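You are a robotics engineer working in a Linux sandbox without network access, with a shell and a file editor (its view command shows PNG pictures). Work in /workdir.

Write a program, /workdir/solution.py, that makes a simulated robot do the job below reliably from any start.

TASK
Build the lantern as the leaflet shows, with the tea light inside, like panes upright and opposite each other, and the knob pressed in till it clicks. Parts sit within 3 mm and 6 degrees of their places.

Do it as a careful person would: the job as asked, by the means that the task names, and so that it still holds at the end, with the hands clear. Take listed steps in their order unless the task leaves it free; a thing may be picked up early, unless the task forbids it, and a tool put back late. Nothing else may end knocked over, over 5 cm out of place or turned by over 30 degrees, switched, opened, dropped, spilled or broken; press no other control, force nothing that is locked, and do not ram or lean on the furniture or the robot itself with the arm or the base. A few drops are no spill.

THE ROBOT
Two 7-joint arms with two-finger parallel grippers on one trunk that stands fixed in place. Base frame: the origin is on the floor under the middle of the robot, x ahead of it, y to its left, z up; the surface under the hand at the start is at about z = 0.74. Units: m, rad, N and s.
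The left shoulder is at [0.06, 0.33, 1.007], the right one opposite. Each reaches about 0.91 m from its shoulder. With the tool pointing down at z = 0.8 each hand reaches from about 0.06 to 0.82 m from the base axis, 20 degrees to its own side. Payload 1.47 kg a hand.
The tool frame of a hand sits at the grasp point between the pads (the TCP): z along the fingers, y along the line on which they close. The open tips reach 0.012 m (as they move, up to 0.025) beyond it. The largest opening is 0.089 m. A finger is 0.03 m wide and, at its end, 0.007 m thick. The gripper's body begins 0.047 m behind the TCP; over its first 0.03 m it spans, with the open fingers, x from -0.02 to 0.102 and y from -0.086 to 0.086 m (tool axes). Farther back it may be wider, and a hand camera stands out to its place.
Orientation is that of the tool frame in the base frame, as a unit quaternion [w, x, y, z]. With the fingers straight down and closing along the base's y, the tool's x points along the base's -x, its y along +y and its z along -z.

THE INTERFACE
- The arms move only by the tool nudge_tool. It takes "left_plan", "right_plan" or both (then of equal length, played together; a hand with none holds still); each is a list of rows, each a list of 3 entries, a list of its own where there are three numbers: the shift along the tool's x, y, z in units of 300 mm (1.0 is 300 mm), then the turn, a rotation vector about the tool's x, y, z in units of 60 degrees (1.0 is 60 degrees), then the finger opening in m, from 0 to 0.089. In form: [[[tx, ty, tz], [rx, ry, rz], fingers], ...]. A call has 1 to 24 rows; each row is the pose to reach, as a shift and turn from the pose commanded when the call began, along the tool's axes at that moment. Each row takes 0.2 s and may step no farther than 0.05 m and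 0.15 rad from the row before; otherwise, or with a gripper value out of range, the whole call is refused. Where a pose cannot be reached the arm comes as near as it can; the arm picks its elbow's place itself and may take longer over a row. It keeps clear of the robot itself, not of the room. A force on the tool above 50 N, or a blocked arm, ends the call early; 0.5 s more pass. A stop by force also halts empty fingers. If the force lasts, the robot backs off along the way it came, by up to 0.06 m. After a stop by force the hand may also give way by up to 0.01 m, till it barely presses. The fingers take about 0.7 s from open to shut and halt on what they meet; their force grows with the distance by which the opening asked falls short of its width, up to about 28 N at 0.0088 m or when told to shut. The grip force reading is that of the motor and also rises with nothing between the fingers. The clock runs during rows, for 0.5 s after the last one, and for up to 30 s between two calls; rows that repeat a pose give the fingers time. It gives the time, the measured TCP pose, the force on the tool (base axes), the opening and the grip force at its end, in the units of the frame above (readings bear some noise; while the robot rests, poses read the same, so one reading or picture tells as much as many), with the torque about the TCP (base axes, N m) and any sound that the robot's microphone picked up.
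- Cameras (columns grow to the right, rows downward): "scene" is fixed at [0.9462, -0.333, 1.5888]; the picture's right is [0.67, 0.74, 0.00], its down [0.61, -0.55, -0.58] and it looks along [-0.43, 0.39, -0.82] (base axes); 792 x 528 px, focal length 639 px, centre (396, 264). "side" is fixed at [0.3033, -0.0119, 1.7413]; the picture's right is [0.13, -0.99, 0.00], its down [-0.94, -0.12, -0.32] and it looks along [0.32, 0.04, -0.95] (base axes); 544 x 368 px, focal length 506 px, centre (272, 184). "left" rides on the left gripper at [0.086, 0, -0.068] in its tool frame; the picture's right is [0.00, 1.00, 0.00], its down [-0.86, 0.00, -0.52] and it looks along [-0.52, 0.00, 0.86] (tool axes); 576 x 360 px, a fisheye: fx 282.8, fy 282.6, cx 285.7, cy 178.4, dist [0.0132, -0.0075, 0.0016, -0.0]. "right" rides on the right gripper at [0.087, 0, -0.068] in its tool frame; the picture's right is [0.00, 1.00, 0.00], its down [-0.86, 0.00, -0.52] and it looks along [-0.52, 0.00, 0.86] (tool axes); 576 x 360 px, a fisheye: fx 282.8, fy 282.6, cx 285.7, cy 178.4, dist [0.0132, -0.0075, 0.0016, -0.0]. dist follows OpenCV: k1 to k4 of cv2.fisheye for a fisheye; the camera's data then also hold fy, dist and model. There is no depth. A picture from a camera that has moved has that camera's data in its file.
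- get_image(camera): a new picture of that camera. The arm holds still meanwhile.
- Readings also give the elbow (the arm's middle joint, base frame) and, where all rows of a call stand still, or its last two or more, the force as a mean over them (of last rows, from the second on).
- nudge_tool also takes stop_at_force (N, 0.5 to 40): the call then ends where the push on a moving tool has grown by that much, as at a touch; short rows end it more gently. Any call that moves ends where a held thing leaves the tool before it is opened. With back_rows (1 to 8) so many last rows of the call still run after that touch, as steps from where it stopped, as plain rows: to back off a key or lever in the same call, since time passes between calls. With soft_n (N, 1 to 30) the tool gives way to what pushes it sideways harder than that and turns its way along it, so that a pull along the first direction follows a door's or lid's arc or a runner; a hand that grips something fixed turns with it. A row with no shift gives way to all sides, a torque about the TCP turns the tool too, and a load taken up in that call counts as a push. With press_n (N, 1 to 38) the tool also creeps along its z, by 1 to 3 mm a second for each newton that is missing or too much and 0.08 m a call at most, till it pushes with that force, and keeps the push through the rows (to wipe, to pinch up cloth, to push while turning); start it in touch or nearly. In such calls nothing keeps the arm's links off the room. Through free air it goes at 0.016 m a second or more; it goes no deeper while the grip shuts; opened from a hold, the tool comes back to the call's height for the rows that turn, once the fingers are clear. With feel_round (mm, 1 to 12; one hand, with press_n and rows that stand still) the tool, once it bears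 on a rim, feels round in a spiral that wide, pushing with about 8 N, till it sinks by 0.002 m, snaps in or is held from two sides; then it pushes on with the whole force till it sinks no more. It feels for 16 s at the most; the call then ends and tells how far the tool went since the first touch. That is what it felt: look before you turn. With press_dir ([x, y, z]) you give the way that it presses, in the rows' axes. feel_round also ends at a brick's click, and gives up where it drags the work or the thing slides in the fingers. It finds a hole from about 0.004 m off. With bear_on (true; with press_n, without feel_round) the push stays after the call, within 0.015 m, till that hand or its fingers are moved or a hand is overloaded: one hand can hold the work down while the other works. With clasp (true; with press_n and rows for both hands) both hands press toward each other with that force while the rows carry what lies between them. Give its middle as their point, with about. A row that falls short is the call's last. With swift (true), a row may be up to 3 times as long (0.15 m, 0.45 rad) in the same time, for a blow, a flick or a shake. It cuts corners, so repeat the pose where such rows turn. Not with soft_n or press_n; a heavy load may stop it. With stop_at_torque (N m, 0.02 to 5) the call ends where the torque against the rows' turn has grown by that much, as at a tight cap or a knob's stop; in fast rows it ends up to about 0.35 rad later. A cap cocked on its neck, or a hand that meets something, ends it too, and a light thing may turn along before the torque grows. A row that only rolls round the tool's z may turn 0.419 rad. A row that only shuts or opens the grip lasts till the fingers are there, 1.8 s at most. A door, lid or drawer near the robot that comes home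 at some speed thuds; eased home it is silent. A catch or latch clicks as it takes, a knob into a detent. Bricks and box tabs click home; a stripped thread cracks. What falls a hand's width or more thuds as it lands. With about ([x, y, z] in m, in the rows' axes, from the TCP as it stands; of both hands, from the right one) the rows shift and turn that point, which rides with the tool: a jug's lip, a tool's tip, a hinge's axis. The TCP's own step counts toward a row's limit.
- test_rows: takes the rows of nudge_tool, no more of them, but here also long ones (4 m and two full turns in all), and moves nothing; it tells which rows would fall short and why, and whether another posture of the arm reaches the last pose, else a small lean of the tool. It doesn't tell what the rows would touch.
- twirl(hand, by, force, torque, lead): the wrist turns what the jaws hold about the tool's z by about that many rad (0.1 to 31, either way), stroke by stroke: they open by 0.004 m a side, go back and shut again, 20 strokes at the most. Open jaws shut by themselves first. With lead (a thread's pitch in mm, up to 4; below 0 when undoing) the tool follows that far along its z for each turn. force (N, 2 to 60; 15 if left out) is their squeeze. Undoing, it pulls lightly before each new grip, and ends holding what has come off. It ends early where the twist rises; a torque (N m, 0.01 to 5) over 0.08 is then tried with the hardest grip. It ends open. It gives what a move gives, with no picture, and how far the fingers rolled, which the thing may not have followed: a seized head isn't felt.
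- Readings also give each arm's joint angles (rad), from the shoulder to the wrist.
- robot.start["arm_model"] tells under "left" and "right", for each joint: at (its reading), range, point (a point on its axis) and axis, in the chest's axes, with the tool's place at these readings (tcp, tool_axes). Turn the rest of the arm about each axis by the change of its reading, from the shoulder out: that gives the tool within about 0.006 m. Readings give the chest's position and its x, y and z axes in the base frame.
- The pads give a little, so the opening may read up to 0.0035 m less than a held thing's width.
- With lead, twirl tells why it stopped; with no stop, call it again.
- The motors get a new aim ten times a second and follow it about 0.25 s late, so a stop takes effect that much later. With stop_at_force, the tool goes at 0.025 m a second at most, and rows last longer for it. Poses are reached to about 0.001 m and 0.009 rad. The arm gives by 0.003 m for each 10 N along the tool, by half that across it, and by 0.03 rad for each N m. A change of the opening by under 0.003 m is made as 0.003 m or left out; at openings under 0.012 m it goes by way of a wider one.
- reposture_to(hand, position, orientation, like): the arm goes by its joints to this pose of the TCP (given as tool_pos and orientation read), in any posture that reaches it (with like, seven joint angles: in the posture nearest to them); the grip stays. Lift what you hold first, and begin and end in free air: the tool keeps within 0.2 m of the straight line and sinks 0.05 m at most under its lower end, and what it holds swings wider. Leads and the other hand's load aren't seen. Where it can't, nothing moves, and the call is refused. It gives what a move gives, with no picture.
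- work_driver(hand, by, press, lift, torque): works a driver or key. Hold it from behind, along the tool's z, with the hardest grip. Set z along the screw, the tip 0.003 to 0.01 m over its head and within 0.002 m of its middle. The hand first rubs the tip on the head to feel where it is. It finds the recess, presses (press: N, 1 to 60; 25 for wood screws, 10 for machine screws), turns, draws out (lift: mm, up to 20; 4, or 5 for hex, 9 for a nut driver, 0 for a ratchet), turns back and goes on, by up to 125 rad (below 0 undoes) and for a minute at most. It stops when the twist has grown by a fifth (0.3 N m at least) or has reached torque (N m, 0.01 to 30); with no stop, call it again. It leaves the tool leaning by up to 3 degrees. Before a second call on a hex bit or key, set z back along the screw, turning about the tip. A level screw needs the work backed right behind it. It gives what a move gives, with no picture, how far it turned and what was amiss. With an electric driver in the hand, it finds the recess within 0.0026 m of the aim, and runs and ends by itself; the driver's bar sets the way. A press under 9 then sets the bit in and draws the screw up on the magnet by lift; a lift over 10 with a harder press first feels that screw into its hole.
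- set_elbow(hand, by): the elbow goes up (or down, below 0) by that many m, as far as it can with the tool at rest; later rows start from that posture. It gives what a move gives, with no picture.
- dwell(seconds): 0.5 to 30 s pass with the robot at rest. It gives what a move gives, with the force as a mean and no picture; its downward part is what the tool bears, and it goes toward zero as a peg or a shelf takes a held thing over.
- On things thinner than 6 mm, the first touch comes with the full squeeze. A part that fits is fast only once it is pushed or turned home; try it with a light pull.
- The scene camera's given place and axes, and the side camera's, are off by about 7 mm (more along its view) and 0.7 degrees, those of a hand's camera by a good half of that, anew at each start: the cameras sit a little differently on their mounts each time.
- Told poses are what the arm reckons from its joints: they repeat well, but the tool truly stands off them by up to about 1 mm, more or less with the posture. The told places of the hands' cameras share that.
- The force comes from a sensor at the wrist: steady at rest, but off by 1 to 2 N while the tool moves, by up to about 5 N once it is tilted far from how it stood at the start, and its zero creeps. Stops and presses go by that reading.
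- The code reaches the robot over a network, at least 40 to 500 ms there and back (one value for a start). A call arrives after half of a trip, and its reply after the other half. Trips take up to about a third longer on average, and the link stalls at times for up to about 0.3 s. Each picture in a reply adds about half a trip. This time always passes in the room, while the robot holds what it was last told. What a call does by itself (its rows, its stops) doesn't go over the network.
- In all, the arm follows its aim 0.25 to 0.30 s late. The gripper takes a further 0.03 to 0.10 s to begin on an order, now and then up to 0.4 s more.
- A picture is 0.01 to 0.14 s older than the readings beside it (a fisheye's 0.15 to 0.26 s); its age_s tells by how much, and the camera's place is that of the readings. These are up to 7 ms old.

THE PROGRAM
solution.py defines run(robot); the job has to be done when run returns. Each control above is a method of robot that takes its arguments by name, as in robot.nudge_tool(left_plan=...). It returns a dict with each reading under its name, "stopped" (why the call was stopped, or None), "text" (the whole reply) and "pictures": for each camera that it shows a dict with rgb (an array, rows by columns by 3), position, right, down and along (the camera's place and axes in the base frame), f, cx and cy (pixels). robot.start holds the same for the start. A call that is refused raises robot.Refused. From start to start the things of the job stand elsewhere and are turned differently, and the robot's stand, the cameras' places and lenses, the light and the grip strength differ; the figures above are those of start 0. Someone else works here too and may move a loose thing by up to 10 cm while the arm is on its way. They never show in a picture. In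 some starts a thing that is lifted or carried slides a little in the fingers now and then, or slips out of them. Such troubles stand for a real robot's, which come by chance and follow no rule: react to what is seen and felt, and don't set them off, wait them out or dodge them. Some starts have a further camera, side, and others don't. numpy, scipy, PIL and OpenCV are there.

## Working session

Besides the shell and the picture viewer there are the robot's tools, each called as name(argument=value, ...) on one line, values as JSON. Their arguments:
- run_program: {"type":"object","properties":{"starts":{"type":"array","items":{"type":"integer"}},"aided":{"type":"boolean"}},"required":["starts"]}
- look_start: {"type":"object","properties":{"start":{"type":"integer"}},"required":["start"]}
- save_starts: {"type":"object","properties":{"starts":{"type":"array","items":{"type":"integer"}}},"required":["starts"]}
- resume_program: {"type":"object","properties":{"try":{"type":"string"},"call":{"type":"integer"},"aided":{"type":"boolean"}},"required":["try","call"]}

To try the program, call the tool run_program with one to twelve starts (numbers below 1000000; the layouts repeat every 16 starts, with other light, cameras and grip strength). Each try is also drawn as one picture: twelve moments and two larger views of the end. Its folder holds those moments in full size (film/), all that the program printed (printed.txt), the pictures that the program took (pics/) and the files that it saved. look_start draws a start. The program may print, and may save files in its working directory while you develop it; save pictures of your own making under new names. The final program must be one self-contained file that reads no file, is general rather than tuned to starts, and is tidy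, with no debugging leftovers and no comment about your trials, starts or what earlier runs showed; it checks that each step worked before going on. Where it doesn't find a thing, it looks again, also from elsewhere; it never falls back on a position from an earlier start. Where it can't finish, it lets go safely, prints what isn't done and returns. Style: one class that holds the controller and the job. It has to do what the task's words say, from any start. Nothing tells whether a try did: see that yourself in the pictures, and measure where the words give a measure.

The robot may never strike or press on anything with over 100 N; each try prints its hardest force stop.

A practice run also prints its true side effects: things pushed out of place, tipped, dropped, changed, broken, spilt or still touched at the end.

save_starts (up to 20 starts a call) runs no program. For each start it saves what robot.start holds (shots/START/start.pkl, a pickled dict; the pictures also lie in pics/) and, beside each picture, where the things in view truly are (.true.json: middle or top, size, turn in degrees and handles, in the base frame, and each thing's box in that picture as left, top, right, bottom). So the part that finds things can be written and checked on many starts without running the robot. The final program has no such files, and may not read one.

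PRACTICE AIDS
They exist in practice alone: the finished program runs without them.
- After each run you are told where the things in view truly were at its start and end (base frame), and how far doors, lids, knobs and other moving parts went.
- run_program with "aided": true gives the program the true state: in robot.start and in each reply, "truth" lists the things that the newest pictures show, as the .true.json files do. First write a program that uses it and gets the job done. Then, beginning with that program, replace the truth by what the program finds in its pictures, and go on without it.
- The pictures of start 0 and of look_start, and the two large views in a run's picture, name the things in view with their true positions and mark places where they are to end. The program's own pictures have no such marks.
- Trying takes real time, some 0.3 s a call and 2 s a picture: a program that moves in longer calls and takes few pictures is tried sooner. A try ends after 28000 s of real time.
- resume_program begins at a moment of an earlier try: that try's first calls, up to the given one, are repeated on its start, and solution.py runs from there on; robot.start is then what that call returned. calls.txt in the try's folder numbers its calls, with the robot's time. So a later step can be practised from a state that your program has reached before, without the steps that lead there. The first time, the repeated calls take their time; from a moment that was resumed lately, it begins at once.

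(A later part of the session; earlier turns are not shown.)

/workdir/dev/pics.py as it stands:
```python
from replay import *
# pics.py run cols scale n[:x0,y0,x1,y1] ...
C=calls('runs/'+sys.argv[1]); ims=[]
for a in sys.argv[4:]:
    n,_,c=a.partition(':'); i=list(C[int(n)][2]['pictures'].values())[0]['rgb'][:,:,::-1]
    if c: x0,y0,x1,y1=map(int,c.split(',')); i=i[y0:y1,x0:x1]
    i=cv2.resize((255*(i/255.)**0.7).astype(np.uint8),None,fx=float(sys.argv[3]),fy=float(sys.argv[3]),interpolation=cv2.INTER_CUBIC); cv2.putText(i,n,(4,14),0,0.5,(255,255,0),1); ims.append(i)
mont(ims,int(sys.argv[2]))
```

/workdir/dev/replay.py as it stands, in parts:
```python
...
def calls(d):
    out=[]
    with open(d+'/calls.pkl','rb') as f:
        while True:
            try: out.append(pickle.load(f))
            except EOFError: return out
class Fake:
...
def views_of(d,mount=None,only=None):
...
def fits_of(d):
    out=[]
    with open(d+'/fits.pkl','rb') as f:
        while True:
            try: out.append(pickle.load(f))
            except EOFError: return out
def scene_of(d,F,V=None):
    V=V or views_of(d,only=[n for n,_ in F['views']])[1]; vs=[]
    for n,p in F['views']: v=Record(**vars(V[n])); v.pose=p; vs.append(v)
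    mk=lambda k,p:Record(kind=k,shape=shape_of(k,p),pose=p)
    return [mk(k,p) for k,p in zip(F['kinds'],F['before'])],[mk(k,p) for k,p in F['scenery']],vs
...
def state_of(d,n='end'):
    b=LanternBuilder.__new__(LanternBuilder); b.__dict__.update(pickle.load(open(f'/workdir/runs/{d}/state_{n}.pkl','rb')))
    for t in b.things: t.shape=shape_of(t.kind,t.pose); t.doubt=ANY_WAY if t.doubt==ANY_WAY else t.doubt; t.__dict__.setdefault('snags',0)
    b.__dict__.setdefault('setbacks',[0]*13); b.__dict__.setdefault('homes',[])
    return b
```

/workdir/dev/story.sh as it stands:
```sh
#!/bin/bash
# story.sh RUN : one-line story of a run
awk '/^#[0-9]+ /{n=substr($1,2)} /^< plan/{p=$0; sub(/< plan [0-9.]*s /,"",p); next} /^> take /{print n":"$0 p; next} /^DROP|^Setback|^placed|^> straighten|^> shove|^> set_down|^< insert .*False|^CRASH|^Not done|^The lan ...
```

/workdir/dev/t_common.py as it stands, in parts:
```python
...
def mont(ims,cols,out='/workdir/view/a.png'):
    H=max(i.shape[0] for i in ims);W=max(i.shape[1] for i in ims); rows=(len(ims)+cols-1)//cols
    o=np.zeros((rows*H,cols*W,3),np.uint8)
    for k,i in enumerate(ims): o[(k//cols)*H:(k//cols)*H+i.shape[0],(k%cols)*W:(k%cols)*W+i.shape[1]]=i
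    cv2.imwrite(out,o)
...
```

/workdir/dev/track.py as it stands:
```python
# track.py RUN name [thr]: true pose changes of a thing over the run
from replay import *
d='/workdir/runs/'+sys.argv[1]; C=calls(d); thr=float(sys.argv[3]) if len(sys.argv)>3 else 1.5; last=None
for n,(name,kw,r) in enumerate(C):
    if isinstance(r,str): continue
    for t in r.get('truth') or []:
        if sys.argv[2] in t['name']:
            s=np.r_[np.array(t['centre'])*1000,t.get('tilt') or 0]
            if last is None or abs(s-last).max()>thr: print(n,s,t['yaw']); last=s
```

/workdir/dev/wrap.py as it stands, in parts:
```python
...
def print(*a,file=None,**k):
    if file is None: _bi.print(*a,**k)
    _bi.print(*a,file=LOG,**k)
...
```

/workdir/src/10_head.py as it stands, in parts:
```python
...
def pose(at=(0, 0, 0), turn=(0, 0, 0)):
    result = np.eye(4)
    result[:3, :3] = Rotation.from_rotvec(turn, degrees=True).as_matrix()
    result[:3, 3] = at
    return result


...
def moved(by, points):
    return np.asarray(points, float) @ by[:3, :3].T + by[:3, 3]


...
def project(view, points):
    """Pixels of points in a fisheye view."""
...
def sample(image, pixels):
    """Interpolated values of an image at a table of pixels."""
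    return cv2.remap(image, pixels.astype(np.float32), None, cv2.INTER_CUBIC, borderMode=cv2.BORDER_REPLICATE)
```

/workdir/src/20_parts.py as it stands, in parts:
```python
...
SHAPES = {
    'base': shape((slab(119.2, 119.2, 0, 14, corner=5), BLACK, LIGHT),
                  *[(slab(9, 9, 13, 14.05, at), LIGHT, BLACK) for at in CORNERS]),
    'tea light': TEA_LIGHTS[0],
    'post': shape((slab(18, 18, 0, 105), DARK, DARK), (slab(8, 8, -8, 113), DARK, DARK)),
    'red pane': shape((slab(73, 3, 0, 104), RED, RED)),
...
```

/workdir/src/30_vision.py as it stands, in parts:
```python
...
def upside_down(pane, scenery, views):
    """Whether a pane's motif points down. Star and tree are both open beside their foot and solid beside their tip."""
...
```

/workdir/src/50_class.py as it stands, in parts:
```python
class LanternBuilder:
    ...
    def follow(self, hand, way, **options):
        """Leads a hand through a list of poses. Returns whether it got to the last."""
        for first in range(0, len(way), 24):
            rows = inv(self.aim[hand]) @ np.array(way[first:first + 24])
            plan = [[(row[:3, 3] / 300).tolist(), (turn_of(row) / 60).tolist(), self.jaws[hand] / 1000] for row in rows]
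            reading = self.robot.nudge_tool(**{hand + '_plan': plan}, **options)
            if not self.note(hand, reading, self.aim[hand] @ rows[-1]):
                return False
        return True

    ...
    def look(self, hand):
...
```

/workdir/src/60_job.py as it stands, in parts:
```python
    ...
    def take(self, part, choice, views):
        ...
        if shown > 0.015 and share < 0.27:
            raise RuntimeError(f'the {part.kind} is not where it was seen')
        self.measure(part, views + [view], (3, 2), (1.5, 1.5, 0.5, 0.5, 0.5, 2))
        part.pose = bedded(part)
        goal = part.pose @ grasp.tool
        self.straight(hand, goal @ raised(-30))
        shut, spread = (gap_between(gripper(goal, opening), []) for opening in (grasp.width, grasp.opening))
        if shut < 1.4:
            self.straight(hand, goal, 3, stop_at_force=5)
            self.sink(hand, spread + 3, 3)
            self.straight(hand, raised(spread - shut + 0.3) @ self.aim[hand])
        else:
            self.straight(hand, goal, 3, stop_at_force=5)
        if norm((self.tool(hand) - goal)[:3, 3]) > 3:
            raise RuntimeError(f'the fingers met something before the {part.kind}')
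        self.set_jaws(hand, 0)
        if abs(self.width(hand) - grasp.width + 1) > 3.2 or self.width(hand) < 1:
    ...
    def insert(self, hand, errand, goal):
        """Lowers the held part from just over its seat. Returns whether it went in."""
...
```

resume_program(try="026_start82", call=241, aided=true)

```text
start 82: the program ran to its end; ended at 1327 s after 215 calls; force stops 0; side effects: none; picture: runs/027_start82/film.png
truly, at the start (base frame, m): lantern base middle [0.623, 0.004, 0.747], turned 92.0 degrees; grooved post middle [0.667, 0.377, 0.808], turned 76.0 degrees; grooved post middle [0.654, 0.327, 0.808], turned 166.0 degrees; grooved post middle [0.641, 0.276, 0.808], turned 76.0 degrees; grooved post middle [0.629, 0.226, 0.808], turned 166.0 degrees; battery tea light middle [0.472, 0.459, 0.76], turned -10.0 degrees; red star pane middle [0.555, -0.145, 0.797], turned 22.0 degrees; green tree pane middle [0.592, -0.238, 0.797], turned 22.0 degrees; red star pane middle [0.574, -0.192, 0.797], turned 22.0 degrees; green tree pane middle [0.61, -0.285, 0.797], turned 22.0 degrees; top frame middle [0.446, 0.289, 0.757], turned -96.0 degrees; lantern roof middle [0.422, -0.139, 0.76], turned -7.0 degrees; brass knob middle [0.546, 0.21, 0.747], turned -161.0 degrees; pane block middle [0.582, -0.214, 0.751], turned -68.0 degrees
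truly, at the end (base frame, m): lantern base middle [0.623, 0.004, 0.747], turned 92.0 degrees; grooved post middle [0.666, -0.037, 0.806], turned 91.0 degrees; grooved post middle [0.572, 0.044, 0.807], turned -88.0 degrees; grooved post middle [0.581, -0.039, 0.806], turned 2.0 degrees; grooved post middle [0.663, 0.047, 0.806], turned -179.0 degrees; battery tea light middle [0.623, 0.004, 0.765], turned -12.0 degrees; red star pane middle [0.621, 0.046, 0.806], turned 1.0 degrees; green tree pane middle [0.592, -0.238, 0.797], turned 22.0 degrees; red star pane middle [0.574, -0.192, 0.797], turned 22.0 degrees; green tree pane middle [0.61, -0.285, 0.797], turned 22.0 degrees; top frame middle [0.446, 0.289, 0.757], turned -96.0 degrees; lantern roof middle [0.422, -0.139, 0.76], turned -7.0 degrees; brass knob middle [0.546, 0.21, 0.747], turned -161.0 degrees; frame rest middle [0.446, 0.289, 0.747], turned -96.0 degrees
Setback: the red pane could not be grasped as it lay.
Setback: the red pane could not be grasped as it lay.
Setback: the red pane is not where it was seen.
Setback: the red pane could not be grasped as it lay.
Setback: the red pane could not be grasped as it lay.
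Setback: the red pane is not where it was seen.
real 626 cpu 155
```

```bash
cd /workdir; cat /tmp/e1.txt | tail -n 4; bash dev/story.sh 027_start82; grep -vE "pic|fit (base|post|green|pane|frame|roof|knob|tea)" runs/027_start82/log.txt | sed -e 's/nudge_tool //; s/stop_at_force/saf/' | awk '/^> shove/,/^Setback/' | cut -c1-190; python dev/track.py 027_start82 "red star pane" | cut -c1-160
```

```text
2.8.0 green pane NONE | tilt 29 z 73 on green pane*,post*,red pane*,tea light* 19s
2.11.3 knob shove 40 lean 24 | tilt 79 z 7 on  32s
4.7.4 green pane detour 1457 w73 | tilt 155 z 71 on base*,post*,tea light* 18s
[(('knob', 'NONE'), 1), (('knob', 'shove'), 1), (('pane', 'NONE'), 1), (('pane', 'detour'), 4), (('pane', 'direct'), 1), (('pane', 'drag'), 3), (('post', 'detour'), 1)]
250:shove [red pane]; 257:red pane NOGRASP.; 281:shove [red pane]; 288:red pane NOGRASP.; 311:red pane(R203,73,180,72,0,90); 314:red pane NOTSEEN.; 338:shove [red pane]; 346:red pane NOGRASP.; 370:shove [red pane]; 378:red pane NOGRASP.; 393:straighten [post]; 412:red pane(R205,73,180,72,0,90); 455:red pane NOTSEEN.
> shove ['red pane']
#251 t=694.8 right n=17 {} p=[ 630.1 -112.7  822.9] w=0.0 F=[-0.1, 0.3, 0.7]  
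#252 t=698.1 right n=12 {'saf': 5} p=[ 629.8 -112.9  788.7] w=0.0 F=[0.1, 0.4, 0.7]  
#253 t=699.7 right n=5 {'saf': 3} p=[ 630.6 -112.7  788.4] w=0.0 F=[0.1, 0.2, 1.2] stopped in row 4 (right hand): the force on the tool changed by as much as was asked; the  
#254 t=701.1 right n=2 {} p=[ 629.9 -113.   788.3] w=0.0 F=[-0.8, -0.2, 3.7]  
#255 t=706.8 right n=24 {'saf': 9} p=[ 693.8 -145.6  787.6] w=0.0 F=[-0.2, 0.1, 0.0]  
#256 t=710.3 right n=13 {'saf': 9} p=[ 727.8 -163.3  787.1] w=0.0 F=[-0.2, 0.3, -0.2]  
#257 t=713.2 right n=10 {} p=[ 724.3 -161.2  827.1] w=0.0 F=[0.0, 0.4, 0.0]  
< shove 7.0s 
Setback: the red pane could not be grasped as it lay.
> shove ['red pane']
#282 t=810.0 right n=17 {} p=[ 663.7 -128.   804.3] w=0.0 F=[-0.2, 0.3, 0.0]  
#283 t=813.2 right n=12 {'saf': 5} p=[ 663.4 -128.6  768.9] w=0.0 F=[0.1, 0.3, 0.2]  
#284 t=814.7 right n=5 {'saf': 3} p=[ 663.7 -128.4  767.8] w=0.0 F=[0.1, 0.3, 0.5] stopped in row 3 (right hand): the force on the tool changed by as much as was asked; the  
#285 t=816.0 right n=2 {} p=[ 663.9 -128.2  767.7] w=0.0 F=[0.2, 0.6, 2.1]  
#286 t=821.8 right n=24 {'saf': 9} p=[ 719.7 -173.3  767.8] w=0.0 F=[-0.5, 1.1, 3.1]  
#287 t=825.3 right n=13 {'saf': 9} p=[ 749.7 -196.4  767.7] w=0.0 F=[-1.1, 0.7, 4.2]  
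#288 t=828.2 right n=10 {} p=[ 745.9 -194.4  805.9] w=0.0 F=[-0.3, 0.1, 0.1]  
< shove 6.2s 
Setback: the red pane could not be grasped as it lay.
> shove ['red pane']
#339 t=997.3 right n=24 {} p=[ 808.9 -111.8  796.8] w=0.0 F=[0.3, 0.7, 0.3]  
#340 t=998.4 right n=1 {} p=[ 809.1 -112.8  797.6] w=0.0 F=[-0.1, 0.8, 0.4]  
#341 t=1001.7 right n=12 {'saf': 5} p=[ 828.8 -122.4  770. ] w=0.0 F=[-0.1, 0.4, 0.4]  
#342 t=1003.4 right n=4 {'saf': 3} p=[ 828.9 -122.4  768.7] w=0.0 F=[-0.3, 0.5, 0.5] stopped in row 4 (right hand): the force on the tool changed by as much as was asked; the  
#343 t=1004.7 right n=2 {} p=[ 828.  -122.8  769.6] w=0.0 F=[-0.2, 0.3, 0.3]  
#344 t=1010.5 right n=24 {'saf': 6} p=[ 796.  -186.4  769.9] w=0.0 F=[0.3, 0.4, 0.2]  
#345 t=1014.0 right n=13 {'saf': 6} p=[ 777.8 -220.4  769.1] w=0.0 F=[0.1, 0.5, 0.2]  
#346 t=1016.9 right n=10 {} p=[ 756.7 -205.2  800.2] w=0.0 F=[0.0, 0.3, 0.4]  
< shove 8.1s 
Setback: the red pane could not be grasped as it lay.
> shove ['red pane']
#371 t=1114.0 right n=24 {} p=[ 813.  -217.2  860.5] w=0.0 F=[0.0, 0.7, 0.4]  
#372 t=1117.3 right n=12 {} p=[ 820.1 -196.   796.5] w=0.0 F=[-0.1, 0.7, 0.2]  
#373 t=1120.6 right n=12 {'saf': 5} p=[ 837.6 -210.5  770.8] w=0.0 F=[-0.1, 0.4, 0.6]  
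#374 t=1122.5 right n=4 {'saf': 3} p=[ 837.5 -210.3  768.9] w=0.0 F=[-0.2, 0.6, 1.2] stopped in row 4 (right hand): the force on the tool changed by as much as was asked; the  
#375 t=1123.8 right n=2 {} p=[ 837.6 -209.9  769.7] w=0.0 F=[-0.1, 0.5, 0.3]  
#376 t=1129.6 right n=24 {'saf': 6} p=[ 792.8 -265.8  769. ] w=0.0 F=[-0.2, 0.6, 0.4]  
#377 t=1133.1 right n=13 {'saf': 6} p=[ 769.3 -295.8  769.9] w=0.0 F=[0.0, 0.6, 1.1]  
#378 t=1136.0 right n=10 {} p=[ 750.8 -276.9  800. ] w=0.0 F=[0.0, 0.4, 0.4]  
< shove 7.2s 
Setback: the red pane could not be grasped as it lay.
0 [ 630. -101.  761.   88.] 5.0
0 [ 574. -192.  797.    2.] 22.0
1 [ 630. -101.  761.   88.] 5.0
1 [ 574. -192.  797.    2.] 22.0
2 [ 630. -101.  761.   88.] 5.0
2 [ 574. -192.  797.    2.] 22.0
3 [ 630. -101.  761.   88.] 5.0
3 [ 574. -192.  797.    2.] 22.0
4 [ 630. -101.  761.   88.] 5.0
4 [ 574. -192.  797.    2.] 22.0
5 [ 630. -101.  761.   88.] 5.0
5 [ 574. -192.  797.    2.] 22.0
6 [ 630. -101.  761.   88.] 5.0
6 [ 574. -192.  797.    2.] 22.0
7 [ 630. -101.  761.   88.] 5.0
7 [ 574. -192.  797.    2.] 22.0
8 [ 630. -101.  761.   88.] 5.0
8 [ 574. -192.  797.    2.] 22.0
9 [ 630. -101.  761.   88.] 5.0
9 [ 574. -192.  797.    2.] 22.0
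10 [ 630. -101.  761.   88.] 5.0
10 [ 574. -192.  797.    2.] 22.0
11 [ 630. -101.  761.   88.] 5.0
11 [ 574. -192.  797.    2.] 22.0
12 [ 631. -100.  761.   88.] 5.0
12 [ 574. -192.  797.    2.] 22.0
13 [ 631. -100.  761.   88.] 5.0
13 [ 574. -192.  797.    2.] 22.0
14 [ 650. -113.  741.   90.] 6.0
14 [ 574. -192.  797.    2.] 22.0
15 [ 650. -113.  741.   90.] 6.0
15 [ 574. -192.  797.    2.] 22.0
16 [ 650. -113.  741.   90.] 6.0
16 [ 574. -192.  797.    2.] 22.0
17 [ 650. -113.  741.   90.] 6.0
17 [ 574. -192.  797.    2.] 22.0
18 [ 650. -113.  741.   90.] 6.0
18 [ 574. -192.  797.    2.] 22.0
19 [ 650. -113.  741.   90.] 6.0
19 [ 574. -192.  797.    2.] 22.0
20 [ 650. -113.  741.   90.] 6.0
20 [ 574. -192.  797.    2.] 22.0
21 [ 650. -113.  741.   90.] 6.0
21 [ 574. -192.  797.    2.] 22.0
22 [ 650. -113.  741.   90.] 6.0
22 [ 574. -192.  797.    2.] 22.0
23 [ 650. -113.  741.   90.] 6.0
23 [ 574. -192.  797.    2.] 22.0
24 [ 650. -113.  741.   90.] 6.0
24 [ 574. -192.  797.    2.] 22.0
25 [ 650. -113.  741.   90.] 6.0
25 [ 574. -192.  797.    2.] 22.0
26 [ 650. -113.  741.   90.] 6.0
26 [ 574. -192.  797.    2.] 22.0
27 [ 650. -113.  741.   90.] 6.0
27 [ 574. -192.  797.    2.] 22.0
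28 [ 650. -113.  741.   90.] 6.0
28 [ 574. -192.  797.    2.] 22.0
29 [ 650. -113.  741.   90.] 6.0
29 [ 574. -192.  797.    2.] 22.0
30 [ 650. -113.  741.   90.] 6.0
30 [ 574. -192.  797.    2.] 22.0
31 [ 650. -113.  741.   90.] 6.0
31 [ 574. -192.  797.    2.] 22.0
32 [ 650. -113.  741.   90.] 6.0
32 [ 574. -192.  797.    2.] 22.0
33 [ 650. -113.  741.   90.] 6.0
33 [ 574. -192.  797.    2.] 22.0
34 [ 650. -113.  741.   90.] 6.0
34 [ 574. -192.  797.    2.] 22.0
35 [ 650. -113.  741.   90.] 6.0
35 [ 574. -192.  797.    2.] 22.0
36 [ 650. -113.  741.   90.] 6.0
36 [ 574. -192.  797.    2.] 22.0
37 [ 650. -113.  741.   90.] 6.0
37 [ 574. -192.  797.    2.] 22.0
38 [ 650. -113.  741.   90.] 6.0
38 [ 574. -192.  797.    2.] 22.0
39 [ 650. -113.  741.   90.] 6.0
39 [ 574. -192.  797.    2.] 22.0
40 [ 650. -113.  741.   90.] 6.0
40 [ 574. -192.  797.    2.] 22.0
41 [ 650. -113.  741.   90.] 6.0
41 [ 574. -192.  797.    2.] 22.0
42 [ 650. -113.  741.   90.] 6.0
42 [ 574. -192.  797.    2.] 22.0
43 [ 650. -113.  741.   90.] 6.0
43 [ 574. -192.  797.    2.] 22.0
44 [ 650. -113.  741.   90.] 6.0
44 [ 574. -192.  797.    2.] 22.0
45 [ 705. -158.  741.   90.] 6.0
45 [ 574. -192.  797.    2.] 22.0
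46 [ 736. -181.  741.   90.] 6.0
46 [ 574. -192.  797.    2.] 22.0
47 [ 736. -181.  741.   90.] 6.0
47 [ 574. -192.  797.    2.] 22.0
48 [ 736. -181.  741.   90.] 6.0
48 [ 574. -192.  797.    2.] 22.0
49 [ 736. -181.  741.   90.] 6.0
49 [ 574. -192.  797.    2.] 22.0
50 [ 736. -181.  741.   90.] 6.0
50 [ 574. -192.  797.    2.] 22.0
51 [ 736. -181.  741.   90.] 6.0
51 [ 574. -192.  797.    2.] 22.0
52 [ 736. -181.  741.   90.] 6.0
52 [ 574. -192.  797.    2.] 22.0
53 [ 736. -181.  741.   90.] 6.0
53 [ 574. -192.  797.    2.] 22.0
54 [ 736. -181.  741.   90.] 6.0
54 [ 574. -192.  797.    2.] 22.0
55 [ 736. -181.  741.   90.] 6.0
55 [ 574. -192.  797.    2.] 22.0
56 [ 736. -181.  741.   90.] 6.0
56 [ 574. -192.  797.    2.] 22.0
57 [ 736. -181.  741.   90.] 6.0
57 [ 574. -192.  797.    2.] 22.0
58 [ 736. -181.  741.   90.] 6.0
58 [ 574. -192.  797.    2.] 22.0
59 [ 736. -181.  741.   90.] 6.0
59 [ 574. -192.  797.    2.] 22.0
60 [ 736. -181.  741.   90.] 6.0
60 [ 574. -192.  797.    2.] 22.0
61 [ 736. -181.  741.   90.] 6.0
61 [ 574. -192.  797.    2.] 22.0
62 [ 736. -181.  741.   90.] 6.0
62 [ 574. -192.  797.    2.] 22.0
63 [ 736. -181.  741.   90.] 6.0
63 [ 574. -192.  797.    2.] 22.0
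64 [ 736. -181.  741.   90.] 6.0
64 [ 574. -192.  797.    2.] 22.0
65 [ 736. -181.  741.   90.] 6.0
65 [ 574. -192.  797.    2.] 22.0
66 [ 736. -181.  741.   90.] 6.0
66 [ 574. -192.  797.    2.] 22.0
67 [ 736. -181.  741.   90.] 6.0
67 [ 574. -192.  797.    2.] 22.0
68 [ 736. -181.  741.   90.] 6.0
68 [ 574. -192.  797.    2.] 22.0
69 [ 736. -181.  741.   90.] 6.0
69 [ 574. -192.  797.    2.] 22.0
70 [ 736. -181.  741.   90.] 6.0
70 [ 574. -192.  797.    2.] 22.0
71 [ 736. -181.  741.   90.] 6.0
71 [ 574. -192.  797.    2.] 22.0
72 [ 809. -195.  741.   90.] 5.0
72 [ 574. -192.  797.    2.] 22.0
73 [ 809. -195.  741.   90.] 5.0
73 [ 574. -192.  797.    2.] 22.0
74 [ 809. -195.  741.   90.] 5.0
74 [ 574. -192.  797.    2.] 22.0
75 [ 809. -195.  741.   90.] 5.0
75 [ 574. -192.  797.    2.] 22.0
76 [ 809. -195.  741.   90.] 5.0
76 [ 574. -192.  797.    2.] 22.0
77 [ 809. -195.  741.   90.] 5.0
77 [ 574. -192.  797.    2.] 22.0
78 [ 809. -195.  741.   90.] 5.0
78 [ 574. -192.  797.    2.] 22.0
79 [ 809. -195.  741.   90.] 5.0
79 [ 574. -192.  797.    2.] 22.0
80 [ 809. -195.  741.   90.] 5.0
80 [ 574. -192.  797.    2.] 22.0
81 [ 809. -195.  741.   90.] 5.0
81 [ 574. -192.  797.    2.] 22.0
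82 [ 809. -195.  741.   90.] 5.0
82 [ 574. -192.  797.    2.] 22.0
83 [ 809. -195.  741.   90.] 5.0
83 [ 574. -192.  797.    2.] 22.0
84 [ 809. -195.  741.   90.] 5.0
84 [ 574. -192.  797.    2.] 22.0
85 [ 809. -195.  741.   90.] 5.0
85 [ 574. -192.  797.    2.] 22.0
86 [ 809. -195.  741.   90.] 5.0
86 [ 574. -192.  797.    2.] 22.0
87 [ 809. -195.  741.   90.] 5.0
87 [ 574. -192.  797.    2.] 22.0
88 [ 809. -195.  741.   90.] 5.0
88 [ 574. -192.  797.    2.] 22.0
89 [ 809. -195.  741.   90.] 5.0
89 [ 574. -192.  797.    2.] 22.0
90 [ 809. -195.  741.   90.] 5.0
90 [ 574. -192.  797.    2.] 22.0
91 [ 809. -195.  741.   90.] 5.0
91 [ 574. -192.  797.    2.] 22.0
92 [ 809. -195.  741.   90.] 5.0
92 [ 574. -192.  797.    2.] 22.0
93 [ 809. -195.  741.   90.] 5.0
93 [ 574. -192.  797.    2.] 22.0
94 [ 809. -195.  741.   90.] 5.0
94 [ 574. -192.  797.    2.] 22.0
95 [ 809. -195.  741.   90.] 5.0
95 [ 574. -192.  797.    2.] 22.0
96 [ 809. -195.  741.   90.] 5.0
96 [ 574. -192.  797.    2.] 22.0
97 [ 809. -195.  741.   90.] 5.0
97 [ 574. -192.  797.    2.] 22.0
98 [ 809. -195.  741.   90.] 5.0
98 [ 574. -192.  797.    2.] 22.0
99 [ 809. -195.  741.   90.] 5.0
99 [ 574. -192.  797.    2.] 22.0
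100 [ 809. -195.  741.   90.] 5.0
100 [ 574. -192.  797.    2.] 22.0
101 [ 809. -195.  741.   90.] 5.0
101 [ 574. -192.  797.    2.] 22.0
102 [ 809. -195.  741.   90.] 5.0
102 [ 574. -192.  797.    2.] 22.0
103 [ 803. -245.  741.   90.] 5.0
103 [ 574. -192.  797.    2.] 22.0
104 [ 805. -275.  741.   90.] 12.0
104 [ 574. -192.  797.    2.] 22.0
105 [ 805. -275.  741.   90.] 12.0
105 [ 574. -192.  797.    2.] 22.0
106 [ 805. -275.  741.   90.] 12.0
106 [ 574. -192.  797.    2.] 22.0
107 [ 805. -275.  741.   90.] 12.0
107 [ 574. -192.  797.    2.] 22.0
108 [ 805. -275.  741.   90.] 12.0
108 [ 574. -192.  797.    2.] 22.0
109 [ 805. -275.  741.   90.] 12.0
109 [ 574. -192.  797.    2.] 22.0
110 [ 805. -275.  741.   90.] 12.0
110 [ 574. -192.  797.    2.] 22.0
111 [ 805. -275.  741.   90.] 12.0
111 [ 574. -192.  797.    2.] 22.0
112 [ 805. -275.  741.   90.] 12.0
112 [ 574. -192.  797.    2.] 22.0
113 [ 805. -275.  741.   90.] 12.0
113 [ 574. -192.  797.    2.] 22.0
114 [ 805. -275.  741.   90.] 12.0
114 [ 574. -192.  797.    2.] 22.0
115 [ 805. -275.  741.   90.] 12.0
115 [ 574. -192.  797.    2.] 22.0
116 [ 805. -275.  741.   90.] 12.0
116 [ 574. -192.  797.    2.] 22.0
117 [ 805. -275.  741.   90.] 12.0
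117 [ 574. -192.  797.    2.] 22.0
118 [ 805. -275.  741.   90.] 12.0
118 [ 574. -192.  797.    2.] 22.0
119 [ 805. -275.  741.   90.] 12.0
119 [ 574. -192.  797.    2.] 22.0
120 [ 805. -275.  741.   90.] 12.0
120 [ 574. -192.  797.    2.] 22.0
121 [ 805. -275.  741.   90.] 12.0
121 [ 574. -192.  797.    2.] 22.0
122 [ 805. -275.  741.   90.] 12.0
122 [ 574. -192.  797.    2.] 22.0
123 [ 805. -275.  741.   90.] 12.0
123 [ 574. -192.  797.    2.] 22.0
124 [ 805. -275.  741.   90.] 12.0
124 [ 574. -192.  797.    2.] 22.0
125 [ 805. -275.  741.   90.] 12.0
125 [ 574. -192.  797.    2.] 22.0
126 [ 805. -275.  741.   90.] 12.0
126 [ 574. -192.  797.    2.] 22.0
127 [ 805. -275.  741.   90.] 12.0
127 [ 574. -192.  797.    2.] 22.0
128 [ 805. -275.  741.   90.] 12.0
128 [ 574. -192.  797.    2.] 22.0
129 [ 805. -275.  741.   90.] 12.0
129 [ 574. -192.  797.    2.] 22.0
130 [ 805. -275.  741.   90.] 12.0
130 [ 574. -192.  797.    2.] 22.0
131 [ 805. -275.  741.   90.] 12.0
131 [ 574. -192.  797.    2.] 22.0
132 [ 805. -275.  741.   90.] 12.0
132 [ 574. -192.  797.    2.] 22.0
133 [ 805. -275.  741.   90.] 12.0
133 [ 574. -192.  797.    2.] 22.0
134 [ 805. -275.  741.   90.] 12.0
134 [ 574. -192.  797.    2.] 22.0
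135 [ 769. -308.  741.   90.] 29.0
135 [ 574. -192.  797.    2.] 22.0
136 [ 745. -333.  741.   90.] 36.0
136 [ 574. -192.  797.    2.] 22.0
137 [ 744. -334.  741.   90.] 36.0
137 [ 574. -192.  797.    2.] 22.0
138 [ 744. -334.  741.   90.] 36.0
138 [ 574. -192.  797.    2.] 22.0
139 [ 744. -334.  741.   90.] 36.0
139 [ 574. -192.  797.    2.] 22.0
140 [ 744. -334.  741.   90.] 36.0
140 [ 574. -192.  797.    2.] 22.0
141 [ 744. -334.  741.   90.] 36.0
141 [ 574. -192.  797.    2.] 22.0
142 [ 744. -334.  741.   90.] 36.0
142 [ 574. -192.  797.    2.] 22.0
143 [ 744. -334.  741.   90.] 36.0
143 [ 574. -192.  797.    2.] 22.0
144 [ 744. -334.  741.   90.] 36.0
144 [ 574. -192.  797.    2.] 22.0
145 [ 744. -334.  741.   90.] 36.0
145 [ 574. -192.  797.    2.] 22.0
146 [ 744. -334.  741.   90.] 36.0
146 [ 574. -192.  797.    2.] 22.0
147 [ 744. -334.  741.   90.] 36.0
147 [ 574. -192.  797.    2.] 22.0
148 [ 744. -334.  741.   90.] 36.0
148 [ 574. -192.  797.    2.] 22.0
149 [ 744. -334.  741.   90.] 36.0
149 [ 574. -192.  797.    2.] 22.0
150 [ 744. -334.  741.   90.] 36.0
150 [ 574. -192.  797.    2.] 22.0
151 [ 744. -334.  741.   90.] 36.0
151 [ 574. -192.  797.    2.] 22.0
152 [ 744. -334.  741.   90.] 36.0
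152 [ 574. -192.  797.    2.] 22.0
153 [ 744. -334.  741.   90.] 36.0
153 [ 574. -192.  797.    2.] 22.0
154 [ 744. -334.  741.   90.] 36.0
154 [ 574. -192.  797.    2.] 22.0
155 [ 744. -334.  741.   90.] 36.0
155 [ 574. -192.  797.    2.] 22.0
156 [ 744. -334.  741.   90.] 36.0
156 [ 574. -192.  797.    2.] 22.0
157 [ 744. -334.  741.   90.] 36.0
157 [ 574. -192.  797.    2.] 22.0
158 [ 744. -334.  741.   90.] 36.0
158 [ 574. -192.  797.    2.] 22.0
159 [ 744. -334.  741.   90.] 36.0
159 [ 574. -192.  797.    2.] 22.0
160 [ 744. -334.  741.   90.] 36.0
160 [ 574. -192.  797.    2.] 22.0
161 [ 744. -334.  741.   90.] 36.0
161 [ 574. -192.  797.    2.] 22.0
162 [ 744. -334.  741.   90.] 36.0
162 [ 574. -192.  797.    2.] 22.0
163 [ 744. -334.  741.   90.] 36.0
163 [ 574. -192.  797.    2.] 22.0
164 [ 744. -334.  741.   90.] 36.0
164 [ 574. -192.  797.    2.] 22.0
165 [ 744. -334.  741.   90.] 36.0
165 [ 574. -192.  797.    2.] 22.0
166 [ 744. -334.  741.   90.] 36.0
166 [ 574. -192.  797.    2.] 22.0
167 [ 744. -334.  741.   90.] 36.0
167 [ 574. -192.  797.    2.] 22.0
168 [ 744. -334.  741.   90.] 36.0
168 [ 574. -192.  797.    2.] 22.0
169 [ 744. -334.  741.   90.] 36.0
169 [ 574. -192.  797.    2.] 22.0
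170 [ 744. -334.  741.   90.] 36.0
170 [ 574. -192.  797.    2.] 22.0
171 [ 744. -334.  741.   90.] 36.0
171 [ 574. -192.  797.    2.] 22.0
172 [ 744. -334.  741.   90.] 36.0
172 [ 574. -192.  797.    2.] 22.0
173 [ 744. -334.  741.   90.] 36.0
173 [ 574. -192.  797.    2.] 22.0
174 [ 744. -334.  741.   90.] 36.0
174 [ 574. -192.  797.    2.] 22.0
175 [ 744. -334.  741.   90.] 36.0
175 [ 574. -192.  797.    2.] 22.0
176 [ 744. -334.  741.   90.] 36.0
176 [ 574. -192.  797.    2.] 22.0
177 [ 744. -334.  741.   90.] 36.0
177 [ 574. -192.  797.    2.] 22.0
178 [ 744. -334.  741.   90.] 36.0
178 [ 574. -192.  797.    2.] 22.0
179 [ 744. -334.  741.   90.] 36.0
179 [ 574. -192.  797.    2.] 22.0
180 [ 744. -333.  742.   90.] 36.0
180 [ 574. -192.  797.    2.] 22.0
181 [ 744. -334.  796.   90.] 36.0
181 [ 574. -192.  797.    2.] 22.0
182 [621.  46. 968. 180.] 2.0
182 [ 574. -192.  797.    2.] 22.0
183 [620.  47. 958. 180.] 2.0
183 [ 574. -192.  797.    2.] 22.0
184 [620.  47. 958. 180.] 2.0
184 [ 574. -192.  797.    2.] 22.0
185 [620.  47. 958. 180.] 2.0
185 [ 574. -192.  797.    2.] 22.0
186 [620.  47. 958. 180.] 2.0
186 [ 574. -192.  797.    2.] 22.0
187 [621.  46. 933. 179.] 2.0
187 [ 574. -192.  797.    2.] 22.0
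188 [621.  46. 933. 179.] 2.0
188 [ 574. -192.  797.    2.] 22.0
189 [621.  46. 933. 179.] 2.0
189 [ 574. -192.  797.    2.] 22.0
190 [621.  45. 920. 180.] 2.0
190 [ 574. -192.  797.    2.] 22.0
191 [622.  47. 921. 180.] 2.0
191 [ 574. -192.  797.    2.] 22.0
192 [621.  46. 920. 180.] 2.0
192 [ 574. -192.  797.    2.] 22.0
193 [621.  46. 879. 180.] 2.0
193 [ 574. -192.  797.    2.] 22.0
194 [621.  46. 879. 180.] 2.0
194 [ 574. -192.  797.    2.] 22.0
195 [621.  46. 879. 180.] 2.0
195 [ 574. -192.  797.    2.] 22.0
196 [621.  46. 876. 180.] 2.0
196 [ 574. -192.  797.    2.] 22.0
197 [621.  46. 876. 180.] 2.0
197 [ 574. -192.  797.    2.] 22.0
198 [621.  46. 876. 180.] 2.0
198 [ 574. -192.  797.    2.] 22.0
199 [621.  46. 806. 180.] 1.0
199 [ 574. -192.  797.    2.] 22.0
200 [621.  46. 806. 180.] 1.0
200 [ 574. -192.  797.    2.] 22.0
201 [621.  46. 806. 180.] 1.0
201 [ 574. -192.  797.    2.] 22.0
202 [621.  46. 806. 180.] 1.0
202 [ 574. -192.  797.    2.] 22.0
203 [621.  46. 806. 180.] 1.0
203 [ 574. -192.  797.    2.] 22.0
204 [621.  46. 806. 180.] 1.0
204 [ 574. -192.  797.    2.] 22.0
205 [621.  46. 806. 180.] 1.0
205 [ 574. -192.  797.    2.] 22.0
206 [621.  46. 806. 180.] 1.0
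206 [ 574. -192.  797.    2.] 22.0
207 [621.  46. 806. 180.] 1.0
207 [ 574. -192.  797.    2.] 22.0
208 [621.  46. 806. 180.] 1.0
208 [ 574. -192.  797.    2.] 22.0
209 [621.  46. 806. 180.] 1.0
209 [ 574. -192.  797.    2.] 22.0
210 [621.  46. 806. 180.] 1.0
210 [ 574. -192.  797.    2.] 22.0
211 [621.  46. 806. 180.] 1.0
211 [ 574. -192.  797.    2.] 22.0
212 [621.  46. 806. 180.] 1.0
212 [ 574. -192.  797.    2.] 22.0
213 [621.  46. 806. 180.] 1.0
213 [ 574. -192.  797.    2.] 22.0
214 [621.  46. 806. 180.] 1.0
214 [ 574. -192.  797.    2.] 22.0
215 [621.  46. 806. 180.] 1.0
215 [ 574. -192.  797.    2.] 22.0
```

```bash
cd /workdir; cat > dev/track.py <<'E'
from replay import *
C=calls('runs/'+sys.argv[1]); last={}; off=int(sys.argv[3]) if len(sys.argv)>3 else 0; out=[]
for n,c in enumerate(C):
    if isinstance(c[2],str) or c[0] not in('get_image','start'): continue
    for t in c[2].get('truth') or []:
        if sys.argv[2] in t['name']:
            v=np.r_[np.array(t['centre'])*1000,t.get('tilt',0)]
            if not any(abs(v-o).max()<2.5 for o in last.values()): out.append(f"#{n+off} {v.round().astype(int).tolist()} y{t['yaw']:.0f}")
            last[tuple((v//3).tolist())]=v
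print('; '.join(out[-60:]))
E
python dev/track.py 027_start82 post 241; grep -nE "^> examine|^> straighten|^> take |^Setback|#[0-9]+ pic" runs/027_start82/log.txt | awk -F: '{print $2}' | tr '\n' ' ' | sed 's/pic right/r/g; s/pic left/l/g' | cut -c1-1500
```

```text
#241 [666, -37, 806, 0] y92; #241 [579, 45, 806, 0] y-89; #241 [581, -39, 806, 0] y2; #241 [663, 47, 806, 0] y-179; #241 [642, 276, 748, 0] y-104; #442 [572, 44, 807, 7] y-88
> examine ['red pane'] #243 r #246 r #248 r #250 r Setback #262 r #264 r #267 r #269 r #271 r > examine ['red pane'] #273 r #276 r #278 r #281 r Setback #293 r #295 r #298 r #300 r #302 r > examine ['red pane'] #304 r #307 r #309 r #311 r > take ['red pane'] #314 r Setback #320 r #322 r #324 r #326 r #328 r > examine ['red pane'] #330 r #333 r #335 r #338 r Setback #351 r #354 r #356 r #358 r #361 r > examine ['red pane'] #363 r #366 r #368 r #370 r Setback #383 r #386 r #388 r #391 r #393 r > straighten ['post'] #401 r #403 r > examine ['red pane'] #405 r #407 r #409 r #412 r > take ['red pane'] #416 r #426 r #427 l #429 r #430 l #435 r #436 l #438 r #439 l #442 r #443 l > examine ['red pane'] #447 l #450 l #452 l #455 l Setback 
```

```bash
cd /workdir; cat > /tmp/ud.py <<'E'
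import sys; sys.path.insert(0,'/workdir/dev')
from replay import *
run='runs/027_start82'; off=241
F=[f for f in fits_of(run) if f['kinds']==['red pane'] and f['a']==((7,4,2,2),)]
ims=[]
for f in F:
    V=views_of(run,only=[n-off for n,_ in f['views']])[1] if 0 else None
    C=calls(run); b=state_of('027_start82'); fk=Fake(None); b.robot=fk; vs=[]
    for n,p in f['views']:
        fk.pic=C[n-off][2]; b.reading=C[n-off-1][2]; v=b.look(C[n-off][1]['camera']); v.rgb=list(fk.pic['pictures'].values())[0]['rgb']; vs.append(v)
    pane=Record(kind='red pane',shape=SHAPES['red pane'],pose=f['after'][0])
    print(f['n'],round(f['q'],2),pane.pose[:3,2],upside_down(pane,[pane],vs))
    if f['n'] in(311,412):
      for v in vs:
        G=np.stack(np.broadcast_arrays(np.arange(-40,40,0.35),0.,np.arange(108,-4,-0.35)[:,None]),-1); px=project(v,moved(pane.pose,G))
        im=(255*np.clip(sample(v.rgb.astype(np.float32),px)/255,0,1)**0.7).astype(np.uint8)[:,:,::-1].copy()
        for h in(36,68):
            for x in(-10,10): cv2.circle(im,(int((x+40)/.35),int((108-h)/.35)),2,(255,255,0),-1)
        ims.append(im)
mont(ims,4)
E
python /tmp/ud.py
```

```text
250 0.91 [ 0.09 -1.    0.03] False
281 0.93 [-0.1   0.99  0.  ] False
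311 0.98 [-0.1  1.  -0. ] False
338 0.97 [ 0.08 -1.    0.  ] False
370 0.96 [-0.21  0.98 -0.  ] False
412 0.98 [-0.59  0.8   0.  ] False
455 0.43 [0.   0.03 1.  ] False
```

View /workdir/view/a.png

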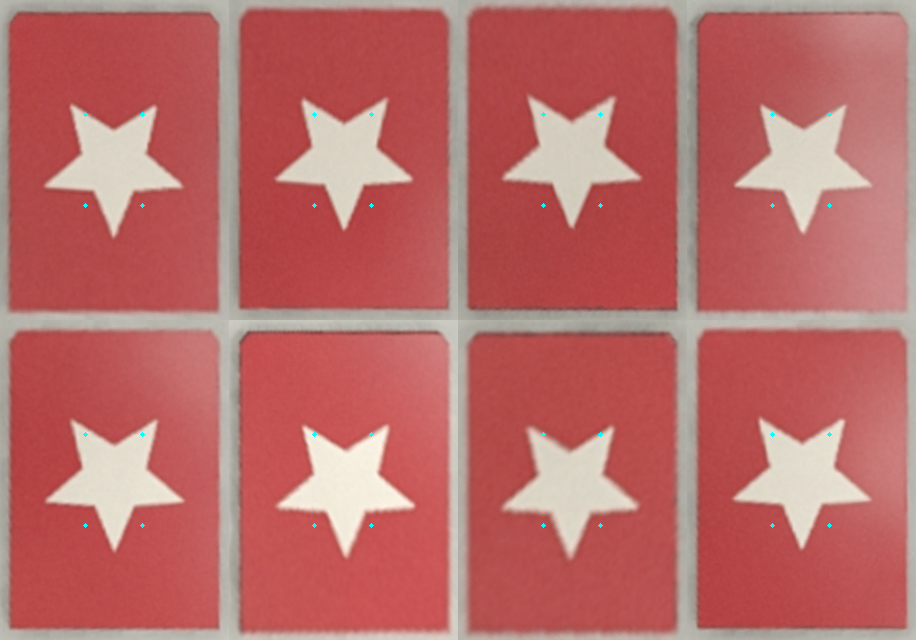

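```bash
cd /workdir; cat > /tmp/ud2.py <<'E'
import sys; sys.path.insert(0,'/workdir/dev')
from replay import *
ims=[]
for run in ['runs/024_start73','runs/024_start77']:
  for kind in ('green pane','red pane'):
    f=[f for f in fits_of(run) if f['kinds']==[kind] and f['a']==((7,4,2,2),)][0]
    g,sc,vs=scene_of(run,f); P=f['after'][0]
    for v in vs:
        s=np.sign(moved(inv(P),v.pose[:3,3])[1])
        G=np.stack(np.broadcast_arrays(np.arange(-40,40,0.35),1.5*s,np.arange(108,-4,-0.35)[:,None]),-1); px=project(v,moved(P,G))
        im=(255*np.clip(sample(v.rgb.astype(np.float32),px)/255,0,1)**0.7).astype(np.uint8)[:,:,::-1].copy()
        for h in range(22,83,10):
            for x in(-20,-10,0,10,20): cv2.circle(im,(int((x+40)/.35),int((108-h)/.35)),1,(255,0,0),-1)
        ims.append(im)
mont(ims,4)
E
python /tmp/ud2.py
```

```text
(no output)
```

View /workdir/view/a.png

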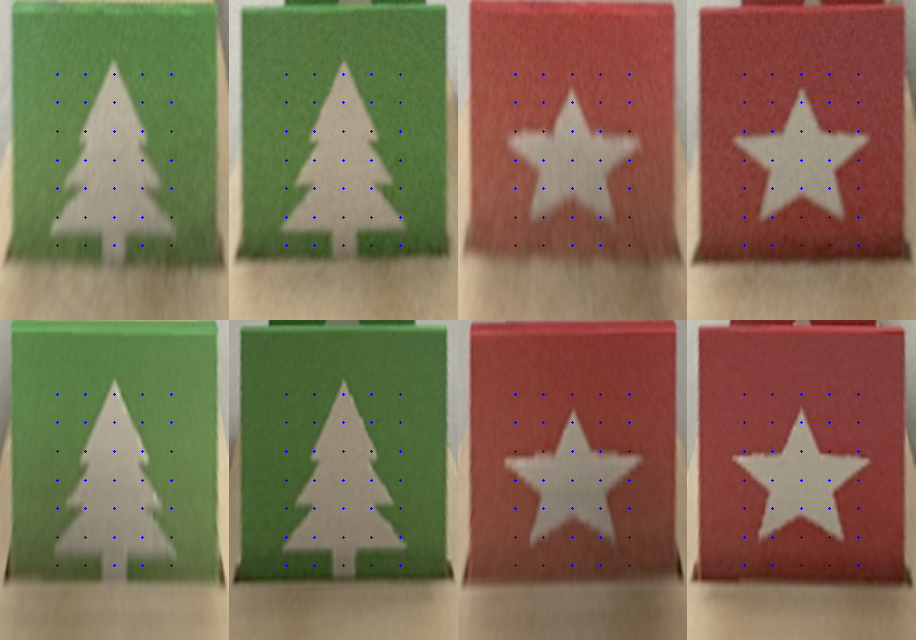

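```bash
cd /workdir; awk '/^> put/{p=1} p' runs/027_start82/log.txt | sed -e 's/nudge_tool //; s/stop_at_force/saf/; s/ moved .* ERR/ ERR/; s/  */ /g' | awk 'NR>38' | cut -c1-130 | head -70
```

```text
 fit base+ v=1 q=0.80 at [623.79 1.91 739. ] ERR [ 0.75 -2.09 -0.98] yaw -0.5 tilt 0.3/0
 fit post v=2 q=0.80 at [665.31 46.61 751.51] ERR [ 2.31 -0.28 -2.99] yaw 1.0 tilt 0.1/0
 fit post v=2 q=0.90 at [580.92 43.89 752.26] ERR [ 1.78 -1.26 -1.24] yaw 0.4 tilt 0.2/0
< insert 0.6s True
#440 t=1288.5 right n=3 {} p=[622.2 29.1 917.6] w=82.8 F=[-0.4, 0.3, 0.9] 
#441 t=1290.7 right n=7 {} p=[623.8 -11. 917.6] w=82.8 F=[-0.7, 0.4, 0.3] 
#442 pic right
#443 pic left
 fit base+ v=1 q=0.49 at [623.33 2.6 739.93] ERR [ 0.33 -1.41 -0.05] yaw -0.9 tilt 0.0/0
 fit base+ v=1 q=0.45 at [621.63 7.72 741.34] ERR [-1.38 3.69 1.36] yaw -0.3 tilt 0.2/0
 fit red pane v=2 q=0.81 at [622.9 44.95 753. ] ERR [ 1.92 -0.91 -1. ] yaw 0.5 tilt 0.2/180
 fit post v=2 q=0.59 at [580.94 -35.5 753.95] ERR [0.24 7.02 0.33] yaw -0.2 tilt 3.9/0
 fit post v=2 q=0.59 at [580.91 -35.5 753.93] ERR [0.42 1.92 0.4 ] yaw -0.1 tilt 1.8/0
 fit post v=2 q=0.51 at [580.88 -35.5 754.26] ERR [0.18 7.78 0.58] yaw -0.3 tilt 4.7/0
 fit post v=2 q=0.48 at [580.85 -35.54 754.03] ERR [0.38 2.51 0.52] yaw -0.2 tilt 1.2/0
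 fit post v=2 q=0.25 at [580.91 -35.55 754.09] ERR [-3.31 -0.41 0.34] yaw -0.2 tilt 5.5/0
 fit post v=2 q=0.90 at [665.2 -32.94 754.03] ERR [-0.66 3.74 0.53] yaw 0.7 tilt 0.4/0
 fit post v=2 q=0.65 at [662.57 50.64 753.51] ERR [ 0.65 0.81 -0.07] yaw 1.3 tilt 3.3/0
 fit post v=2 q=0.62 at [662.59 50.51 753.65] ERR [0.67 0.71 0.07] yaw 1.3 tilt 3.3/0
 fit post v=2 q=0.65 at [662.53 50.72 753.53] ERR [ 0.59 0.9 -0.06] yaw 1.3 tilt 3.3/0
 fit post v=2 q=0.09 at [662.31 50.93 754.02] ERR [-1.01 3.84 0.52] yaw 0.7 tilt 0.4/0
 fit post v=2 q=0.66 at [662.53 50.66 753.48] ERR [ 0.64 0.77 -0.11] yaw 1.2 tilt 3.4/0
 fit post v=2 q=0.26 at [578.83 47.95 753.89] ERR [ 2.73 8.35 -0.95] yaw -0.7 tilt 6.6/7
 fit post v=2 q=0.81 at [578.54 47.1 753.6 ] ERR [ 0.46 1.24 -1.28] yaw -1.3 tilt 7.0/7
< put 2.6s 
= state 443
> fetch ['red pane']
> examine ['red pane']
#444 t=1298.1 right n=24 {} p=[ 376.8 -533.9 1056.4] w=82.8 F=[-0.5, 0.5, 0.5] 
#445 t=1299.6 right n=3 {} p=[ 369.4 -539.8 1060.4] w=82.8 F=[-0.4, 0.3, 0.7] 
#446 t=1303.0 left n=11 {} p=[624. 38.6 909.1] w=88.8 F=[0.0, 0.8, 0.0] 
#447 pic left
#448 t=1309.6 left n=24 {} p=[621.7 51.3 910.3] w=88.8 F=[-0.2, 0.8, 0.3] 
#449 t=1310.9 left n=2 {} p=[621.7 51.3 910.4] w=88.8 F=[-0.2, 0.8, 0.2] 
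#450 pic left
#451 t=1313.9 left n=6 {} p=[626.4 25.3 908.1] w=88.8 F=[0.1, 1.3, 0.3] 
#452 pic left
#453 t=1320.5 left n=24 {} p=[626.3 63.9 908.1] w=88.8 F=[-0.2, 0.9, 0.3] 
#454 t=1321.6 left n=1 {} p=[626.3 63.8 908.2] w=88.8 F=[-0.1, 0.9, 0.0] 
#455 pic left
 fit red pane v=4 q=0.43 at [621.79 41.51 754.19] ERR [ 0.86 -2.75 0.16] yaw 0.5 tilt 1.9/180
Setback: the red pane is not where it was seen.
#456 t=1327.2 left n=20 {} p=[ 370.8 540.1 1061.4] w=88.8 F=[-0.1, 1.2, 0.2] 
real 626 cpu 155
```

```bash
cd /workdir; python dev/pics.py 027_start82 3 1.5 195:130,60,430,300 198:130,60,430,300 202:130,60,430,300 206:130,60,430,300 209:130,60,430,300 211:130,60,430,300
```

```text
(no output)
```

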